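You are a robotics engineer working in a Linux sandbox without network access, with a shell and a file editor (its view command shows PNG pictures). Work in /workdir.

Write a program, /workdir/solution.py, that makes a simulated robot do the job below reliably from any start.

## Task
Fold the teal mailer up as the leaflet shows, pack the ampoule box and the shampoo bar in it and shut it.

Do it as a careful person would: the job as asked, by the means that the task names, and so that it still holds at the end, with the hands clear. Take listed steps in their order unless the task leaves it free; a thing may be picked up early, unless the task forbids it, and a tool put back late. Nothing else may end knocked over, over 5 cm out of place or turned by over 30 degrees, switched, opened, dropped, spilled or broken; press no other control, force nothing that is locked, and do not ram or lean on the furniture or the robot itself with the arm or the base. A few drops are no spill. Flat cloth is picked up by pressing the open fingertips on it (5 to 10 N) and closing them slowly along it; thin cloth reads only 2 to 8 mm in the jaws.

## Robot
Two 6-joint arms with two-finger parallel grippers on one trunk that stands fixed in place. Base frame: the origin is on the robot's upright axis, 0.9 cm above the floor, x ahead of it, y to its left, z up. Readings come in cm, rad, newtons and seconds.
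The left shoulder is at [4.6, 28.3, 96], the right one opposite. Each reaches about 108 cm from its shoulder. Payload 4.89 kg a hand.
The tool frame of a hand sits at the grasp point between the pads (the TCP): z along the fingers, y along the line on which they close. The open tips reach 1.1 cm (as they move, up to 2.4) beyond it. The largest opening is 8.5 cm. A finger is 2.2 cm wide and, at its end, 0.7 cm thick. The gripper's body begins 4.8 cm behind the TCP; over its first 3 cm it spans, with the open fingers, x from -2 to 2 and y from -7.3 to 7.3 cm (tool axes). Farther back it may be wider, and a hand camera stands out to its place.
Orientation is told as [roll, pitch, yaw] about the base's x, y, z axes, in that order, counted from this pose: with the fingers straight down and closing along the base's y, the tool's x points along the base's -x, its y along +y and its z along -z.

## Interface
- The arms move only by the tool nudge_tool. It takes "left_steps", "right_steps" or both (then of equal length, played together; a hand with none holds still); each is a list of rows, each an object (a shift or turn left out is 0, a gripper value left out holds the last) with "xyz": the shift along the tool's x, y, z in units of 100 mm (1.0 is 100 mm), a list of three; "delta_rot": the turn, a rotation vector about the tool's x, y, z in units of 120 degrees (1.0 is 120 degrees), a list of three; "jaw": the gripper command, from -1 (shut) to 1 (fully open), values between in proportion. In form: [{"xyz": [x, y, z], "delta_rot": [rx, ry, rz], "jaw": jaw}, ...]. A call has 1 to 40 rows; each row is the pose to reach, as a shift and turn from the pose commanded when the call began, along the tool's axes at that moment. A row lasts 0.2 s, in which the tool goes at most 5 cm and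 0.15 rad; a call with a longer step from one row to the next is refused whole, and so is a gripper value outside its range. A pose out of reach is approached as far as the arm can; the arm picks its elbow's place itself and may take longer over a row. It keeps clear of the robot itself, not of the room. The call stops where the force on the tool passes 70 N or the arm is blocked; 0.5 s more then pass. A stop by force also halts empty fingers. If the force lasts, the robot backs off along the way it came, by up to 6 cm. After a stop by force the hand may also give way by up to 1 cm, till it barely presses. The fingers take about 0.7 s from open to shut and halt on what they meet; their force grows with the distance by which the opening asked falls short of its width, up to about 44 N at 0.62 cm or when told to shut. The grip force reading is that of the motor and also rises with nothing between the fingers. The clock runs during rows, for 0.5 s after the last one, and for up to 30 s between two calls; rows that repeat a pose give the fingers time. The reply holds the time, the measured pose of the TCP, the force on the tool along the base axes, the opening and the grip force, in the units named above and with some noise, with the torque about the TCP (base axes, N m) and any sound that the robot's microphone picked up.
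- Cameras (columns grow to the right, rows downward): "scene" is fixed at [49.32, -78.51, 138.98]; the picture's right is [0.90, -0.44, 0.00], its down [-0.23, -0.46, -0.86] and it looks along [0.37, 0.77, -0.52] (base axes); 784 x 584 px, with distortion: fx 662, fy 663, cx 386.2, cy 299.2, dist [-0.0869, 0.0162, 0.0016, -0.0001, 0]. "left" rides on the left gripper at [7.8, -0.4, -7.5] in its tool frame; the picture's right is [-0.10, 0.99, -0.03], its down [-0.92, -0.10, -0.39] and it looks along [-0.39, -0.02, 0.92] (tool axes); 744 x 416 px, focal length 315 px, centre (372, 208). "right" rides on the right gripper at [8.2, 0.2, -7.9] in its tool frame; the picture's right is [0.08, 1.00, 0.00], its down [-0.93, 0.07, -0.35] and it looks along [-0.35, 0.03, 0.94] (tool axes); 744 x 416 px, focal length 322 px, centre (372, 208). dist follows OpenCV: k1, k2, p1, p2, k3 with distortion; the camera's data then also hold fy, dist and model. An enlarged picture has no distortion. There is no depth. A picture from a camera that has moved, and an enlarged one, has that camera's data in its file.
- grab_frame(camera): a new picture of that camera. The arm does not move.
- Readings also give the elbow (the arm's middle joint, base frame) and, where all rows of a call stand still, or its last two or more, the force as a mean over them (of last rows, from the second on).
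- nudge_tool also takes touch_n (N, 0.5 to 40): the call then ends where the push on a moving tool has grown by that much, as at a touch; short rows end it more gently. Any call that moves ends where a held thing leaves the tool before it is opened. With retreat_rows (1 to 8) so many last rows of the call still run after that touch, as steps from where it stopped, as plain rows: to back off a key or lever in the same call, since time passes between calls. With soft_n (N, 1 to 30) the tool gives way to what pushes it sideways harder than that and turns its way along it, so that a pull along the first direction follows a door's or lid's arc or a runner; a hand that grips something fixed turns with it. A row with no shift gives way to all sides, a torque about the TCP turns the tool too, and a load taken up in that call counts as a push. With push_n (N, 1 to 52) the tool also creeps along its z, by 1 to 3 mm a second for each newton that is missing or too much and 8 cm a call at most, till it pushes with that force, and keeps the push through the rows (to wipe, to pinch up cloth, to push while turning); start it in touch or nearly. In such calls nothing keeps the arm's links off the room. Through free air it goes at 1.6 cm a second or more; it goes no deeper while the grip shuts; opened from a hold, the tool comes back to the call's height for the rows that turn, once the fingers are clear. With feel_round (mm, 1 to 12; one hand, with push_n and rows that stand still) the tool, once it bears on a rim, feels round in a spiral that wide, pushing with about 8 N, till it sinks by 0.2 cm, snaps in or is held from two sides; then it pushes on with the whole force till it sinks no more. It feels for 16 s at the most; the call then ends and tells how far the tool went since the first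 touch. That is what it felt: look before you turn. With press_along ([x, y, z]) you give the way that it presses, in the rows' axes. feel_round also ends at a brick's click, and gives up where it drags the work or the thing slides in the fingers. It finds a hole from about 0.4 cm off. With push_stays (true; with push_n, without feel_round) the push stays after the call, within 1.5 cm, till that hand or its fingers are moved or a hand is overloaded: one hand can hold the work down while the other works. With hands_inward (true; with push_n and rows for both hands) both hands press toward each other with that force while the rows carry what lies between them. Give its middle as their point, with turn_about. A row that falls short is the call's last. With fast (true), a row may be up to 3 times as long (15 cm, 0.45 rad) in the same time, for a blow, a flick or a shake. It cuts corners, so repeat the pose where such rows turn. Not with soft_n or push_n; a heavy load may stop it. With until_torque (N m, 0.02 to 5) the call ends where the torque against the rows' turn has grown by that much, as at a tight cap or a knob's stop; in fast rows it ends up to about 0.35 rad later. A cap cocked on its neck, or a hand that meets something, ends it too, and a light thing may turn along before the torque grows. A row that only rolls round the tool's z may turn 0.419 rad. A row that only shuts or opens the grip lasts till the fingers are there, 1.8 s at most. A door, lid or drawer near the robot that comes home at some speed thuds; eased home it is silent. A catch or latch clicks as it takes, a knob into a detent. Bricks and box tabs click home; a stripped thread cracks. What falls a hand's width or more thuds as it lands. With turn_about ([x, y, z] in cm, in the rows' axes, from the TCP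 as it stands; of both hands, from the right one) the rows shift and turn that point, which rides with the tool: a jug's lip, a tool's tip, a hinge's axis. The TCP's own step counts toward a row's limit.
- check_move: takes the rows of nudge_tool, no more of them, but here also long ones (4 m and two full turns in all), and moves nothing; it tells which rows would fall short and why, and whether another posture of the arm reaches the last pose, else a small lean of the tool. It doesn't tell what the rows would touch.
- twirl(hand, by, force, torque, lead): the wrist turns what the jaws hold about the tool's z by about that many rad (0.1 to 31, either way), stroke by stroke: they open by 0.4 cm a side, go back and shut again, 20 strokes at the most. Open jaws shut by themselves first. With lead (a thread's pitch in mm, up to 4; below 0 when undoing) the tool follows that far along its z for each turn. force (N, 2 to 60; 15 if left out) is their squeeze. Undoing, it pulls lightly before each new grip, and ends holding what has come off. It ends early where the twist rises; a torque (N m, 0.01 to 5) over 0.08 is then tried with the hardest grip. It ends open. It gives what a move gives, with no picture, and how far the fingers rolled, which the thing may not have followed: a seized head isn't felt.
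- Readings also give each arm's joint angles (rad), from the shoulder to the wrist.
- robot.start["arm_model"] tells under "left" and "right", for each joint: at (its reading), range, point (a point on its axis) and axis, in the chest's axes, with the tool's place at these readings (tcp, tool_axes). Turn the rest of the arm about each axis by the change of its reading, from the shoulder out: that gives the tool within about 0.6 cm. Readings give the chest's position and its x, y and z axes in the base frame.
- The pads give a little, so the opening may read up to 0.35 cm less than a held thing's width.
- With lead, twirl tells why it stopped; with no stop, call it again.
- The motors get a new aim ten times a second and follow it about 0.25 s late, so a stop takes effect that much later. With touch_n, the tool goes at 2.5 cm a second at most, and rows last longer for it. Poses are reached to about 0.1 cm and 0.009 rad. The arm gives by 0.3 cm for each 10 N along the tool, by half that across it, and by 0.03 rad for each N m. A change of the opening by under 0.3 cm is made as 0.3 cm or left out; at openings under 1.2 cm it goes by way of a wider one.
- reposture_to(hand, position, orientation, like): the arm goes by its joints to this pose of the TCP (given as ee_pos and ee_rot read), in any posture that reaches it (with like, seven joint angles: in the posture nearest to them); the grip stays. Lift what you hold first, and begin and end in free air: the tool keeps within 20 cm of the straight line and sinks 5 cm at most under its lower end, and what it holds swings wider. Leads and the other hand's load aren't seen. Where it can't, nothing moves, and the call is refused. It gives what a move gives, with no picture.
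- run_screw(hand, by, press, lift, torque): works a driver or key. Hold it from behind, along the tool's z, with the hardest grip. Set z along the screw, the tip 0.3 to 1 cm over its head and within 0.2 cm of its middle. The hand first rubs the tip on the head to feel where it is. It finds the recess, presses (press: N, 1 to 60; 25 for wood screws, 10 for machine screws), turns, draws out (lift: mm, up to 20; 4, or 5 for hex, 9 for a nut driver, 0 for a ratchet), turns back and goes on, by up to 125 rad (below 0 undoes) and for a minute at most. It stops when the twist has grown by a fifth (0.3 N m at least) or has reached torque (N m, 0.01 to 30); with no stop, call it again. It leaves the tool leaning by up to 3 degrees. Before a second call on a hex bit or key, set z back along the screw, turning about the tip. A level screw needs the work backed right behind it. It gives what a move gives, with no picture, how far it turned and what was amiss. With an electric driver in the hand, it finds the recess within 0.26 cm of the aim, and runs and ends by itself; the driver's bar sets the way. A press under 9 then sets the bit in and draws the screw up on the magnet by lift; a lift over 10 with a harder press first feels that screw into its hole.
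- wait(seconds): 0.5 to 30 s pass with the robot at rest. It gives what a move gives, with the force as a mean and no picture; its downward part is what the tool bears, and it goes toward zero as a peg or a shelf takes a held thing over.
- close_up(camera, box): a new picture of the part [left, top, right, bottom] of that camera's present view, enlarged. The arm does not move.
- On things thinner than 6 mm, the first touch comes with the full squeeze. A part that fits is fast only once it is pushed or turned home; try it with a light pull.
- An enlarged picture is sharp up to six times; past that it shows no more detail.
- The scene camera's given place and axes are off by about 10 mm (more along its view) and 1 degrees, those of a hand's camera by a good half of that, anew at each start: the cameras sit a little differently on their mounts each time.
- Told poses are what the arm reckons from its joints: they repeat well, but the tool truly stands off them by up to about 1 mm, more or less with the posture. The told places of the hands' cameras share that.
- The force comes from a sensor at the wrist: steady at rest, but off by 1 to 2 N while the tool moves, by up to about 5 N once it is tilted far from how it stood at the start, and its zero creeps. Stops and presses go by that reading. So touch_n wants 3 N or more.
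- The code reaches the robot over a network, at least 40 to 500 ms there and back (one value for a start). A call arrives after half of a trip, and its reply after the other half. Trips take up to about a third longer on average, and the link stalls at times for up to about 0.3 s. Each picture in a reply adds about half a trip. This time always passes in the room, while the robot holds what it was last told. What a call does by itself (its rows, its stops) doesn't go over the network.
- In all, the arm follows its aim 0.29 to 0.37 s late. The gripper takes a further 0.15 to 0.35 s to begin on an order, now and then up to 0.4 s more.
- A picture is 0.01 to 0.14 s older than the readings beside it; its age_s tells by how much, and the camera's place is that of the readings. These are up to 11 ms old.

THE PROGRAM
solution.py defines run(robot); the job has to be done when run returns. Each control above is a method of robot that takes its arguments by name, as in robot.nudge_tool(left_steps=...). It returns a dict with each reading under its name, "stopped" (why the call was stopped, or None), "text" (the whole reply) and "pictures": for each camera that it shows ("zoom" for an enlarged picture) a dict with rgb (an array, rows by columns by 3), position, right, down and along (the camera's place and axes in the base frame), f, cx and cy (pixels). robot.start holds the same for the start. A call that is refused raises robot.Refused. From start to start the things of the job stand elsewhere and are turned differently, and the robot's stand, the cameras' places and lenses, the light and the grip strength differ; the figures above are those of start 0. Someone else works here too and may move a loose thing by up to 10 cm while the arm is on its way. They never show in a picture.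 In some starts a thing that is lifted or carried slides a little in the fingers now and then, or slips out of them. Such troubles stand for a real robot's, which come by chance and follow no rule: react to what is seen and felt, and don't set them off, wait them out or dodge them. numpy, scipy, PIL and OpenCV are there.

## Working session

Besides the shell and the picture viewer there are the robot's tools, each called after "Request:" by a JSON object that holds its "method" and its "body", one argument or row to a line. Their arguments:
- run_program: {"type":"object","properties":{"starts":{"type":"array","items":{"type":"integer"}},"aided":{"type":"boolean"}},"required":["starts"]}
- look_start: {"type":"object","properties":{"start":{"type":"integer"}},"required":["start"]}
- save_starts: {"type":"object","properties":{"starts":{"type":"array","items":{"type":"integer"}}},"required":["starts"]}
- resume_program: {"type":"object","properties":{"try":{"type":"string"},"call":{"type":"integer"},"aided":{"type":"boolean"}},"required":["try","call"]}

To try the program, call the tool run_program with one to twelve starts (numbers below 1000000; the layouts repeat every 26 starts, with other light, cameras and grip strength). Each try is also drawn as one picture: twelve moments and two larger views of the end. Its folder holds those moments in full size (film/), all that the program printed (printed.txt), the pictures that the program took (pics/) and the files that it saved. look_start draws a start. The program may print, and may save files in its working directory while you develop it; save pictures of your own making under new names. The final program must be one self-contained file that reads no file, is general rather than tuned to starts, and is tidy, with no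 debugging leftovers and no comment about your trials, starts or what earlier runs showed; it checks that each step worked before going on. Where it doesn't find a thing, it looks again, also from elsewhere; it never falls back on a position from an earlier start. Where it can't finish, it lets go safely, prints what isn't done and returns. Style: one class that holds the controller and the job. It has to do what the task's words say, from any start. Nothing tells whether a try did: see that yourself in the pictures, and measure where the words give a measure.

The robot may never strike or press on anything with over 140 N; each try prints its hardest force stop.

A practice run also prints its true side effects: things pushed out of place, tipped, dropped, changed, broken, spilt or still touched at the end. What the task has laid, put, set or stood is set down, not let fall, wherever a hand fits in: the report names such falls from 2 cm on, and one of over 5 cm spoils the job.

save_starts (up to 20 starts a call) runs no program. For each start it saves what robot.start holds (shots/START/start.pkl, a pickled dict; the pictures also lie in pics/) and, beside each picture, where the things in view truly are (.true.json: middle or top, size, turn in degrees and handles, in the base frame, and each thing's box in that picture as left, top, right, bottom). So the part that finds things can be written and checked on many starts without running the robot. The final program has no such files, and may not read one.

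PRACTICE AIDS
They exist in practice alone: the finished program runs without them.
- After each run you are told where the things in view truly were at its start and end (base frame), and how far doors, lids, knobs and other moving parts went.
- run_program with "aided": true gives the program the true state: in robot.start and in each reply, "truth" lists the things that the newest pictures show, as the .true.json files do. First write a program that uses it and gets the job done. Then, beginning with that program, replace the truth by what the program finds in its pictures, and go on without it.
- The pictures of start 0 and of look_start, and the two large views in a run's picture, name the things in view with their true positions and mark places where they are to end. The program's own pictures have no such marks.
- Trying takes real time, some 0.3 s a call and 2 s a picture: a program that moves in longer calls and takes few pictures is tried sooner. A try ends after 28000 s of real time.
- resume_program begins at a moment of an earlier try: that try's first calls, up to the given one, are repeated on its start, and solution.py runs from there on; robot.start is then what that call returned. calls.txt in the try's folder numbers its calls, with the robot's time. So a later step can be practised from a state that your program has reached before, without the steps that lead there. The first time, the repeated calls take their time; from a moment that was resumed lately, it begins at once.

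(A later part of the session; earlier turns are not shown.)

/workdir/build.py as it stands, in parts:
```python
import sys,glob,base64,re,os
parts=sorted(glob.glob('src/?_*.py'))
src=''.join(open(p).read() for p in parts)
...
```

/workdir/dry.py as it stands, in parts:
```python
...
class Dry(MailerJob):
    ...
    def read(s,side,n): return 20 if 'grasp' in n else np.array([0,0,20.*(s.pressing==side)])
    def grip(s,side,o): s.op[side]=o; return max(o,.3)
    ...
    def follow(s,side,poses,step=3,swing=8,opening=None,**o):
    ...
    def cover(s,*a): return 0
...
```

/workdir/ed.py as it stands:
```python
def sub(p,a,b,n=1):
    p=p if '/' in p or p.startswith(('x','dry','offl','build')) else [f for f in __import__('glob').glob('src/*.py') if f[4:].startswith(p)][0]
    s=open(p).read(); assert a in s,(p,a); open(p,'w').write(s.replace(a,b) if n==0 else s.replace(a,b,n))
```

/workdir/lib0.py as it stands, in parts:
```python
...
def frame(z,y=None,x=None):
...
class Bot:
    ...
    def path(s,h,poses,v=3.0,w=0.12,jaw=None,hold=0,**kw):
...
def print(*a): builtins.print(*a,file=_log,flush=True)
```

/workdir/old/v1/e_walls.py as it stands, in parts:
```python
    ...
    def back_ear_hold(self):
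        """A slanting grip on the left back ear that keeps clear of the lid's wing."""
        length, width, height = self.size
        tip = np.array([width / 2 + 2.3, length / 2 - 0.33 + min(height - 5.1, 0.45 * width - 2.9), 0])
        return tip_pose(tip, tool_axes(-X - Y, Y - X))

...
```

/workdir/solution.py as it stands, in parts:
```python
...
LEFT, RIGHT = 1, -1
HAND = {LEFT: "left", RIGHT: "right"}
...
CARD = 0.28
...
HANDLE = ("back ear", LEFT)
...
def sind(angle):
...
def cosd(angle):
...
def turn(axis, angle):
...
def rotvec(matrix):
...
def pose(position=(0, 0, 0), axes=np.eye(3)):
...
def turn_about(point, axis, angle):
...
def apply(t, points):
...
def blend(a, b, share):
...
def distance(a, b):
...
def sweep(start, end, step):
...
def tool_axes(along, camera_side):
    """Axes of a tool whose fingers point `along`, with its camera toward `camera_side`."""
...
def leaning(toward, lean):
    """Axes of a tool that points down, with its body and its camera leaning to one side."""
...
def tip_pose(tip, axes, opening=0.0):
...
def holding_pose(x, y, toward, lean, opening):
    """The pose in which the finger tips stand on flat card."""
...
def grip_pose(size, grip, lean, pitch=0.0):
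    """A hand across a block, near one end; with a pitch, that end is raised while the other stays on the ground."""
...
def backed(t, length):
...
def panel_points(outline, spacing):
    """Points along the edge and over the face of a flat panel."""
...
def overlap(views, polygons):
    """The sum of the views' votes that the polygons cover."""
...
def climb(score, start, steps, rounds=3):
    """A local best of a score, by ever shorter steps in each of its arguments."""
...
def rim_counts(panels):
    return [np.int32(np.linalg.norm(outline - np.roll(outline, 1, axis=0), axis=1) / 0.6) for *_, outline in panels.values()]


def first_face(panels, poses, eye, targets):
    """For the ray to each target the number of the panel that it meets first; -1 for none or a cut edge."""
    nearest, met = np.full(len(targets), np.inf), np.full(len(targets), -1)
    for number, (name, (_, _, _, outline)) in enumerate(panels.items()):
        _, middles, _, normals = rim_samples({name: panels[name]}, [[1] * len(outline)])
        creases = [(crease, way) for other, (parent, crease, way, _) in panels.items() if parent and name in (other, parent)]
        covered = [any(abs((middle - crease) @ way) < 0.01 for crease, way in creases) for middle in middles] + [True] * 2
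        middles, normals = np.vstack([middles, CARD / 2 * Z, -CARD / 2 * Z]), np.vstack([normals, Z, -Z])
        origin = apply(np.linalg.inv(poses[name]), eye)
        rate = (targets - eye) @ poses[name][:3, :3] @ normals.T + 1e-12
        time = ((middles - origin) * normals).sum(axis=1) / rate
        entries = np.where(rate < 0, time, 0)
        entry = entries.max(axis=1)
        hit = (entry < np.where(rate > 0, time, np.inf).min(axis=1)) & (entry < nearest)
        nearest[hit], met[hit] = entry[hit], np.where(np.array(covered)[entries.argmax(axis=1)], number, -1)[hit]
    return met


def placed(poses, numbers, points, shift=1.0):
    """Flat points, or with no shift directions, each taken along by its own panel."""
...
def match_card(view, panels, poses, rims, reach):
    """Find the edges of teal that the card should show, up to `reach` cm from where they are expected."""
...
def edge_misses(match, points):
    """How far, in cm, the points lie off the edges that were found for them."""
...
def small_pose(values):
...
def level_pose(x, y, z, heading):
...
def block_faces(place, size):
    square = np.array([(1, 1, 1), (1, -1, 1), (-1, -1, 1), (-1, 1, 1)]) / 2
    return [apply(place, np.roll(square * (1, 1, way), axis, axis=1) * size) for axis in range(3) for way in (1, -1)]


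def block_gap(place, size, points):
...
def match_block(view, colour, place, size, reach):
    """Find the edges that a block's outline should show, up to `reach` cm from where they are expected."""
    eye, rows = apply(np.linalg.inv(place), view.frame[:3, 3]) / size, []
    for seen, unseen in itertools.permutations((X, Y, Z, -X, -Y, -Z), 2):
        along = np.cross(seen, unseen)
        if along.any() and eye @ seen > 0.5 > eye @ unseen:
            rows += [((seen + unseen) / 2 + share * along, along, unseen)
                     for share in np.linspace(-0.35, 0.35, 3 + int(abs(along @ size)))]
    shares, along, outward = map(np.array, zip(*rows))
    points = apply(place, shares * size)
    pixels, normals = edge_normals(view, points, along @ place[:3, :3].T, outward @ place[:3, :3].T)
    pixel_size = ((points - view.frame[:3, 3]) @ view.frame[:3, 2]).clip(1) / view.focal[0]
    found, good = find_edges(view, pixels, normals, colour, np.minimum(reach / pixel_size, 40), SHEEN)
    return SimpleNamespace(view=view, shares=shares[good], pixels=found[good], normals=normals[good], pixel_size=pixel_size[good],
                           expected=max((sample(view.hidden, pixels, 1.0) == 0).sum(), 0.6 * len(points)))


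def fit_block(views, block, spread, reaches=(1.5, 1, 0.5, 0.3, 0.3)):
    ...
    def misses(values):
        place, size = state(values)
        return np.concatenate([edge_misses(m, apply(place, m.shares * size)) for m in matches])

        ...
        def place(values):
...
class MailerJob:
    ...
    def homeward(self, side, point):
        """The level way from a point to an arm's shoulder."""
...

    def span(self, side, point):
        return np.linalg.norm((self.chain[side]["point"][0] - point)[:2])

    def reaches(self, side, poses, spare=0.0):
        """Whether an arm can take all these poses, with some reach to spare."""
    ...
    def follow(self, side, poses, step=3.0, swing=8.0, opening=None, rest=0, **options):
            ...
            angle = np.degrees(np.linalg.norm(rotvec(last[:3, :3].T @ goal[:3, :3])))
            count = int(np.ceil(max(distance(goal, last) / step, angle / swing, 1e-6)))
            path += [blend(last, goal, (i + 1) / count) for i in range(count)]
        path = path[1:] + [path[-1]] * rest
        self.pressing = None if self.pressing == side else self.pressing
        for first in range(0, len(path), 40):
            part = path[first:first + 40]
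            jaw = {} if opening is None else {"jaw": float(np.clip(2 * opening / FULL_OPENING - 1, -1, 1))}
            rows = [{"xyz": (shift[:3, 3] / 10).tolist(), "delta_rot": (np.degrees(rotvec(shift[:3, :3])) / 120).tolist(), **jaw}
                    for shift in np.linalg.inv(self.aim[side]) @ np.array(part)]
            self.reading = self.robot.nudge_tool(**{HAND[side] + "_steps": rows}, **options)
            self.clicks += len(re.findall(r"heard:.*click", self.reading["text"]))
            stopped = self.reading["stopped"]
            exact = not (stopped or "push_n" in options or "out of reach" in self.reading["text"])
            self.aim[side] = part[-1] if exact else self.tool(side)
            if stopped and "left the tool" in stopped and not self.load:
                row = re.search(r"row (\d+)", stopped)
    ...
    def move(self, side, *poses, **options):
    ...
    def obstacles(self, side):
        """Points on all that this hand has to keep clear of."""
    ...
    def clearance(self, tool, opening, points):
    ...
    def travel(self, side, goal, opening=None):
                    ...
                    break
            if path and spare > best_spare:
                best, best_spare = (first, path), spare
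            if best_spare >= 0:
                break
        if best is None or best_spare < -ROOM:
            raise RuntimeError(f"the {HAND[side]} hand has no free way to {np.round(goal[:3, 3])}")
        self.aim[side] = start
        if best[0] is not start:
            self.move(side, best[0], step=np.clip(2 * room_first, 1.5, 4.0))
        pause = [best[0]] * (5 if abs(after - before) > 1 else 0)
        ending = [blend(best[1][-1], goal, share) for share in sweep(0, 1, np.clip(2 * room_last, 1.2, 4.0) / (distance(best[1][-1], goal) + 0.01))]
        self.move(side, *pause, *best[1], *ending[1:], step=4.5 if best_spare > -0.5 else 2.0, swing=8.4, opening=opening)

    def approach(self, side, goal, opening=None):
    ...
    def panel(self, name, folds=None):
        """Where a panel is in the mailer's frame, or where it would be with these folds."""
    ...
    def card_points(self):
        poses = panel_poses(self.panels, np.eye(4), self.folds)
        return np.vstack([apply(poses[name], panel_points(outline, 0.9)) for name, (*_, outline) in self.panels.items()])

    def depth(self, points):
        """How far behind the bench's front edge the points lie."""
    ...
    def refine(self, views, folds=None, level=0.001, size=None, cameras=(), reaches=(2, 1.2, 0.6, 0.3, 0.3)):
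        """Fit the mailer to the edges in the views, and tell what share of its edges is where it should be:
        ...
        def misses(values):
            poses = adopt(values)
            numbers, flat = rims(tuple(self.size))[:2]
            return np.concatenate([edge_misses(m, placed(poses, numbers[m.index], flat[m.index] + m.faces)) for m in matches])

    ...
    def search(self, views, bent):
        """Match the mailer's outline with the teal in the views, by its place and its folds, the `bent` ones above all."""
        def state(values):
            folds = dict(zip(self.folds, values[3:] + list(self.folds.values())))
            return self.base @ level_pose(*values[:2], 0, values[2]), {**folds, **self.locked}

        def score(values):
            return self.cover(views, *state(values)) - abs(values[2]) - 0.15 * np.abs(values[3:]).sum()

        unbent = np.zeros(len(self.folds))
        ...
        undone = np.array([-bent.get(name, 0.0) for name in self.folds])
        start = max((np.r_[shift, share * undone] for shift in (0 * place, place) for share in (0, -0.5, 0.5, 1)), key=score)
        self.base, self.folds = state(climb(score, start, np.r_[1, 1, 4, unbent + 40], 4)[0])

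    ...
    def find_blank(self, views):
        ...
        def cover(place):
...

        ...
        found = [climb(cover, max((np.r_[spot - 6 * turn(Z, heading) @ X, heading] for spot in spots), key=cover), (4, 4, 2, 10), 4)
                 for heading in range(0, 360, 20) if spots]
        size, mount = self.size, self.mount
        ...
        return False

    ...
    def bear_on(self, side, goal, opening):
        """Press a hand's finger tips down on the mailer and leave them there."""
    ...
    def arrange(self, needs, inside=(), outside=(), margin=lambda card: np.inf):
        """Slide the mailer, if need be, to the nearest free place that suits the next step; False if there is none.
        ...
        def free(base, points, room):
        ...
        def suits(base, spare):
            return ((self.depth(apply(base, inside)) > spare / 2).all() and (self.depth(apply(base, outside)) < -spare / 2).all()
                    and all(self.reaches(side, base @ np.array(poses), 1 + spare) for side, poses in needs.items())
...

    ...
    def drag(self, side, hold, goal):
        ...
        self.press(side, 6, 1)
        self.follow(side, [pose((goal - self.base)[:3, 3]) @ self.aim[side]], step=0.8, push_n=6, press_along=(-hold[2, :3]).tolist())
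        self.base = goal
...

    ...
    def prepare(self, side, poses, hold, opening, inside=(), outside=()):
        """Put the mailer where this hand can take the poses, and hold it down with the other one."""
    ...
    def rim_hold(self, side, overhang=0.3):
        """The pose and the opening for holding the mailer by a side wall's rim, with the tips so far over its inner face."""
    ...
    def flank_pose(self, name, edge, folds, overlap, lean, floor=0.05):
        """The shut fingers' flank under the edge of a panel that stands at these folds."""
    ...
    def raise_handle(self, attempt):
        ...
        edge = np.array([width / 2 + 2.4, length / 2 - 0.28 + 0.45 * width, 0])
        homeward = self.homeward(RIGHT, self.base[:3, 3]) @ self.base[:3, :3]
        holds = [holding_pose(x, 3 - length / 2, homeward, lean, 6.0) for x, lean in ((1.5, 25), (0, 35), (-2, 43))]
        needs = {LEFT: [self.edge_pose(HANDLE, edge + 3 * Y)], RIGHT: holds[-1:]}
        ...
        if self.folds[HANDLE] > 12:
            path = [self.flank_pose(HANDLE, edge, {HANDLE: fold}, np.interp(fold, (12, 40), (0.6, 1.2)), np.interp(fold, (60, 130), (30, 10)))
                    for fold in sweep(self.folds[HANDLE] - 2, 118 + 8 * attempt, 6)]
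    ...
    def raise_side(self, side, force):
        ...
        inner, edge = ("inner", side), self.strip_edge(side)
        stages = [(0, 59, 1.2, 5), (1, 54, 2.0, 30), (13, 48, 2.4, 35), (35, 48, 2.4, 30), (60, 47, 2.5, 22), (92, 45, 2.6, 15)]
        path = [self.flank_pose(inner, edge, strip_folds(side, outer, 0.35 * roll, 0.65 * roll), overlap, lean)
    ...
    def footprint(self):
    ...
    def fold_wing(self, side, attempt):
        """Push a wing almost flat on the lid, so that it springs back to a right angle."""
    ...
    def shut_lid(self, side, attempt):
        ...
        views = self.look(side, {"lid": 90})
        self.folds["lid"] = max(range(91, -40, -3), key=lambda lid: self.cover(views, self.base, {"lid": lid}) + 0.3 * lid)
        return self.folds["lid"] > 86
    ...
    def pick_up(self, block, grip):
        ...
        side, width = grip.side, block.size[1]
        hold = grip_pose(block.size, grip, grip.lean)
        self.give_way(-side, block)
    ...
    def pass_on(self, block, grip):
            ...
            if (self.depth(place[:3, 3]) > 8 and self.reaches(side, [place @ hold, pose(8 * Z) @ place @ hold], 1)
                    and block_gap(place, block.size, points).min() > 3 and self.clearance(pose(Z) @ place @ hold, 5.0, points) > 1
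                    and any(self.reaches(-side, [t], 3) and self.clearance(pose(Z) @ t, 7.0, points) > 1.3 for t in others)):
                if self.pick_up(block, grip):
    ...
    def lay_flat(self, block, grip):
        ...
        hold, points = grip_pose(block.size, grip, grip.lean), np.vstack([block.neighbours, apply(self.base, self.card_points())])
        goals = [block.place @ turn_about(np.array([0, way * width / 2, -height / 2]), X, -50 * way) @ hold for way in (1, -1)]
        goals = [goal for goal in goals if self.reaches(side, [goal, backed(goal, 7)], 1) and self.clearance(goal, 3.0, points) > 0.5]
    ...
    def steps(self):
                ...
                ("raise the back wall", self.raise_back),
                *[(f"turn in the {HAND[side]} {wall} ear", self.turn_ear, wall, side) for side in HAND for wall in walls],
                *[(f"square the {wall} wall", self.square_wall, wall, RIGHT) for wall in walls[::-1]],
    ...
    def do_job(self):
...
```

```bash
cd /workdir && rm -rf old/src_pre && cp -r src old/src_pre && cat > t_same.py <<'EOF'
from dry import *
import hashlib
for d in ('051_start37','051_start42'):
    j=Dry(d); j.do_job()
    print(d,len(j.trace),hashlib.md5(np.round(np.array([t for _,t,_ in j.trace]),5).tobytes()).hexdigest(),np.array([t for _,t,_ in j.trace]).sum())
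EOF
(time python3 t_same.py) 2>&1 | head -5
cat > /tmp/wrap.py <<'EOF'
import glob
R={}
def r(k,*lines): R[k]=lines
r('a:131','tip = apply(raised, (grip.end * (length / 2 - 2.6), 0, height / 2 - 0.6))','return tip_pose(tip + 0.6 * cosd(grip.lean) * axes[:, 2], axes, width)')
r('a:174','parts += [np.vstack([np.c_[np.full(len(flat), x), flat * (way, 1)] for x in (low, high)]) for way in (1, -1)]')
r('b:170','return [np.int32(np.linalg.norm(outline - np.roll(outline, 1, axis=0), axis=1) / 0.6)','        for *_, outline in panels.values()]')
r('b:178','creases = [(crease, way) for other, (parent, crease, way, _) in panels.items()','           if parent and name in (other, parent)]')
r('b:179','covered = [any(abs((middle - crease) @ way) < 0.01 for crease, way in creases) for middle in middles]','covered += [True, True]')
r('b:268','return SimpleNamespace(view=view, shares=shares[good], pixels=found[good], normals=normals[good],','                       pixel_size=pixel_size[good],')
r('b:298','def cover(values):','    return overlap([view], block_faces(place(values), size))','','best, _ = max((climb(cover, (*spot[:2], heading), (2, 2, 16)) for heading in (0, 45, 90, 135)),')
r('b:299','\b\bkey=lambda pair: pair[1])')
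r('b:317','"""Points on the outside of a height map, with the mounds levelled that side views make of wide, flat things."""')
r('c:73','rows = [{"xyz": (shift[:3, 3] / 10).tolist(),','         "delta_rot": (np.degrees(rotvec(shift[:3, :3])) / 120).tolist(), **jaw}')
r('c:232','return np.vstack([apply(poses[name], panel_points(outline, 0.9))','                  for name, (*_, outline) in self.panels.items()])')
r('d:30','around = np.arange(0, 360, 30)','rim = point + 7 * np.c_[cosd(around), sind(around)] @ tool_axes(point - eye, X).T[:2]')
r('d:60','for name, row in zip(cameras, mounts.reshape(-1, 6)):','    self.mount[name] = mount[name] @ small_pose(row)')
r('d:68','return np.concatenate([edge_misses(m, placed(poses, numbers[m.index], flat[m.index] + m.faces))','                       for m in matches])')
r('d:72','matches = [match_card(view, self.panels, poses, rims(tuple(self.size)), reach) for view in views]','matches = [match for match in matches if match]')
r('d:82','"""Match the mailer\'s outline with the teal in the views, by its place and its folds, the `bent` ones first."""')
r('d:95','start = max((np.r_[shift, share * undone] for shift in (0 * place, place) for share in (0, -0.5, 0.5, 1)),','            key=score)')
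r('d:113','loose = {name: 25 if name in bent else doubt for name in folds if name not in self.locked}','share, worst = self.refine(views, loose)')
r('d:132','starts = [max((np.r_[spot - 6 * turn(Z, heading) @ X, heading] for spot in spots), key=cover)')
r('d:133',' for heading in range(0, 360, 20) if spots]','\b'*9+'found = [climb(cover, start, (4, 4, 2, 10), 4) for start in starts]')
r('e:34','return [(side, holding_pose(width / 2 - 2, 0, self.toward_arm(side), 20, 7.0)) for side in HAND]')
r('e:35')
r('e:37','tip = (3.4 - width / 2 - height) * X','return [(side, self.panel("front") @ tip_pose(tip + 3 * side * Y, tool_axes(X, side * Y))) for side in HAND]')
r('e:38')
r('e:56','return ((self.depth(apply(base, inside)) > spare / 2).all()','        and (self.depth(apply(base, outside)) < -spare / 2).all()')
r('e:73','if (self.reaches(side, [*way @ hold, *way @ backed(hold, 7)])','        and all(free(base, card, room) for base in way)):')
r('e:86','self.follow(side, [pose((goal - self.base)[:3, 3]) @ self.aim[side]], step=0.8,','            push_n=6, press_along=(-hold[2, :3]).tolist())')
r('e:95','way = [pose(0.1 * Z) @ blend(start, goal, share) @ hold for share in np.linspace(0, 1, 9)]','self.move(side, *way, goal @ hold, step=1.5, swing=5)')
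r('e:96')
r('e:116','"""The pose and the opening for holding the mailer by a side wall\'s rim, with the tips so far inside it."""')
r('e:172','in_reach = all(self.reaches(side, self.base @ np.array(poses), 0.5) for side, poses in needs.items())','if not in_reach and not self.arrange(needs):')
r('e:174','hold = next((hold for hold in holds if self.reaches(RIGHT, [self.base @ hold], 2)), holds[-1])','self.bear_on(RIGHT, hold, 6.0)')
r('e:180','path = [self.flank_pose(HANDLE, edge, {HANDLE: fold}, np.interp(fold, (12, 40), (0.6, 1.2)),','                        np.interp(fold, (60, 130), (30, 10)))')
r('e:210','tip = np.array([width / 2 + 2.3, length / 2 - 0.33 + min(height - 5.1, 0.45 * width - 2.9), 0])','hold = tip_pose(tip, tool_axes(-X - Y, Y - X))')
r('e:213','folds = sweep(*angles, 5)','ears = np.interp(folds, (30, 90, 130, 152), (ear, 0, 0, -21))','return [self.panel(HANDLE, {"back": fold, HANDLE: bend}) @ hold for fold, bend in zip(folds, ears)]')
r('e:214')
r('e:237','run = np.array([-end * sind(fold), side * cosd(fold), 0])','normal = np.array([end * cosd(fold), side * sind(fold), 0])')
r('e:241','toward = normal if fold > 90 else side * Y','lever, axes = 0.45 * width - 1.2, leaning(toward, np.interp(fold, (90, 155), (40, 20)))')
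r('e:263','name, spot = wall, (2.2 - width / 2 - height, side * (length / 2 - 1.6))','axes = tool_axes(0.45 * X - 0.84 * side * Y - Z, -X)')
r('e:265','name, spot = ("wing", side), (1.1 * width + height, side * (length / 2 + height - 3.6))','axes = leaning(side * Y, 55)')
r('f:9','"""The pose and opening that put the finger tips on the inner and the outer wall, so far from their rim."""')
r('f:12','rim = length / 2 + height','on_inner = apply(self.panel(("inner", side), folds), (-0.5, side * (rim + 0.68 + inside), -CARD / 2))')
r('f:13','on_outer = apply(self.panel(("outer", side), folds), (-0.5, side * (rim - outside), -CARD / 2))')
r('f:28','stages = [(0, 59, 1.2, 5), (1, 54, 2.0, 30), (13, 48, 2.4, 35), (35, 48, 2.4, 30), (60, 47, 2.5, 22),','          (92, 45, 2.6, 15)]')
r('f:57','stages = (3.2, 0, -2), (2.2, 0, 0), (1.3, 0.1, 5), (0, 0.2, 9), (0, 0.3, 12), (0, 0.2, 5), (0, 0, 0)','for opening, rise, lean in stages:')
r('f:86','self.locked.update({(name, side): 90 for name in ("outer", "top", "inner", "front ear", "back ear")})','self.locked.update(front=88.5, back=88.5)')
r('g:67','"""The pose and opening that put one finger tip on the lid and, with no opening given, one on the flap."""')
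r('g:77','"""Poses and openings that swing the lid down with one finger while the other steers the flap inside."""')
r('g:94','splayed = self.folds["lid"] < 15 and self.folds["wing", wing] < 80 + 3 * attempt','if splayed and not self.fold_wing(wing, attempt):')
r('g:98','poses = [before, *(goal for goal, _ in stages[1::3])]','self.prepare(side, poses, *self.rim_hold(-side, -0.1), inside=self.footprint())')
r('g:114','self.folds["lid"] = max(range(91, -40, -3),','                        key=lambda lid: self.cover(views, self.base, {"lid": lid}) + 0.3 * lid)')
r('h:74','"""Whether a block is in the mailer, clear of lid, flap and wings; the first one has to bear the second."""')
r('h:94','variety = 3 * attempt * end * (-1) ** attempt','rated.append((lean + 8 * side + roll / 30 - 40 * min(room, 1.0) + variety, grip))')
r('h:107','place = level_pose(0.1, 0, ground + size[2] / 2, heading)','arc = [place @ grip_pose(size, grip, 0, pitch) for pitch in sweep(grip.lean, 0, 2)]')
r('h:109','return [pose(shift) @ arc[0] for shift in (over_rim * Z - 2.5 * X, (over_rim - 3.5) * Z - X, 1.8 * Z)] + arc')
r('h:144','"""Put the mailer where this hand can lay a block in it, and out of the way of the arm as it fetches it."""')
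r('h:152','faces = block_faces(block.place, block.size)','self.clutter = np.vstack([self.clutter, *(panel_points(face, 1.0) for face in faces)])')
r('h:171','shifts = np.mgrid[-24:11:2, -30:31:2, -40:41:20].reshape(3, -1).T','for x, y, angle in sorted(shifts, key=lambda shift: np.linalg.norm(shift * (1, 1, 0.1))):')
r('h:175','and block_gap(place, block.size, points).min() > 3','and self.clearance(pose(Z) @ place @ hold, 5.0, points) > 1')
r('h:176','and any(self.reaches(-side, [t], 3) and self.clearance(pose(Z) @ t, 7.0, points) > 1.3','        for t in others)):')
r('h:187','hold = grip_pose(block.size, grip, grip.lean)','points = np.vstack([block.neighbours, apply(self.base, self.card_points())])')
r('h:188','goals = [block.place @ turn_about(np.array([0, way * width / 2, -height / 2]), X, -50 * way) @ hold','         for way in (1, -1)]')
r('h:189','goals = [t for t in goals if self.reaches(side, [t, backed(t, 7)], 1) and self.clearance(t, 3.0, points) > 0.5]')
r('h:192','points = self.obstacles(side)','goal = max(goals, key=lambda t: self.clearance(backed(t, 7), 3.0, points) + min(self.depth(t[:3, 3]), 6))')
r('i:11','*[(f"turn in the {HAND[side]} {wall} ear", self.turn_ear, wall, side)','  for side in HAND for wall in walls],')
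r('i:57','if steps:','    print("Not done: " + "; ".join(what for what, *_ in steps))','else:','    print("The mailer is folded, packed and shut.")')
for f in sorted(glob.glob('src/?_*.py')):
    out=[]
    for i,l in enumerate(open(f).read().split('\n'),1):
        k=f'{f[4]}:{i}'
        if k in R:
            ind=len(l)-len(l.lstrip())
            for n in R[k]:
                b=len(n)-len(n.lstrip('\b')); n=n.lstrip('\b')
                if k=='b:299': b=1
                out.append(' '*(ind-b)+n if n else '')
        else: out.append(l)
    open(f,'w').write('\n'.join(out))
import sys; sys.path.insert(0,'.')
from ed import sub
sub('c_','''        if best[0] is not start:
            self.move(side, best[0], step=np.clip(2 * room_first, 1.5, 4.0))
        pause = [best[0]] * (5 if abs(after - before) > 1 else 0)
        ending = [blend(best[1][-1], goal, share) for share in sweep(0, 1, np.clip(2 * room_last, 1.2, 4.0) / (distance(best[1][-1], goal) + 0.01))]
        self.move(side, *pause, *best[1], *ending[1:], step=4.5 if best_spare > -0.5 else 2.0, swing=8.4, opening=opening)
''','''        first, path = best
        if first is not start:
            self.move(side, first, step=np.clip(2 * room_first, 1.5, 4.0))
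        pause = [first] * (5 if abs(after - before) > 1 else 0)
        stride = np.clip(2 * room_last, 1.2, 4.0) / (distance(path[-1], goal) + 0.01)
        ending = [blend(path[-1], goal, share) for share in sweep(0, 1, stride)[1:]]
        self.move(side, *pause, *path, *ending, step=4.5 if best_spare > -0.5 else 2.0, swing=8.4, opening=opening)
''')
sub('c_','''    def span(self, side, point):''','''    def toward_arm(self, side):
        """The level way from the mailer to an arm's shoulder, in the mailer's frame."""
        return self.homeward(side, self.base[:3, 3]) @ self.base[:3, :3]

    def span(self, side, point):''')
sub('e_','''        homeward = self.homeward(RIGHT, self.base[:3, 3]) @ self.base[:3, :3]
''','''        homeward = self.toward_arm(RIGHT)
''')
EOF
python3 /tmp/wrap.py && python3 build.py final && awk 'length($0)>120 {print NR": "$0}' solution.py; python3 t_same.py 2>&1 | head
```

```text
051_start37 1382 dc18b26dca2a6bbefe46326abb87a0be 230421.7539162711
051_start42 1449 d350b1bf810ad0194ab666be1231b44f 240385.14019129836

real	0m23.794s
user	0m23.782s
051_start37 1382 dc18b26dca2a6bbefe46326abb87a0be 230421.7539162711
051_start42 1449 d350b1bf810ad0194ab666be1231b44f 240385.14019129836
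```

```bash
cd /workdir && python3 build.py final && cp solution.py old/final_v1.py && grep -n "note\|mark\b\|shot\|truth\|open(" solution.py | head; wc solution.py
```

```text
1663:        """Fit a block to two views of a hand's camera, and note the coloured things that stand around it."""
 1924 12180 98719 solution.py
```

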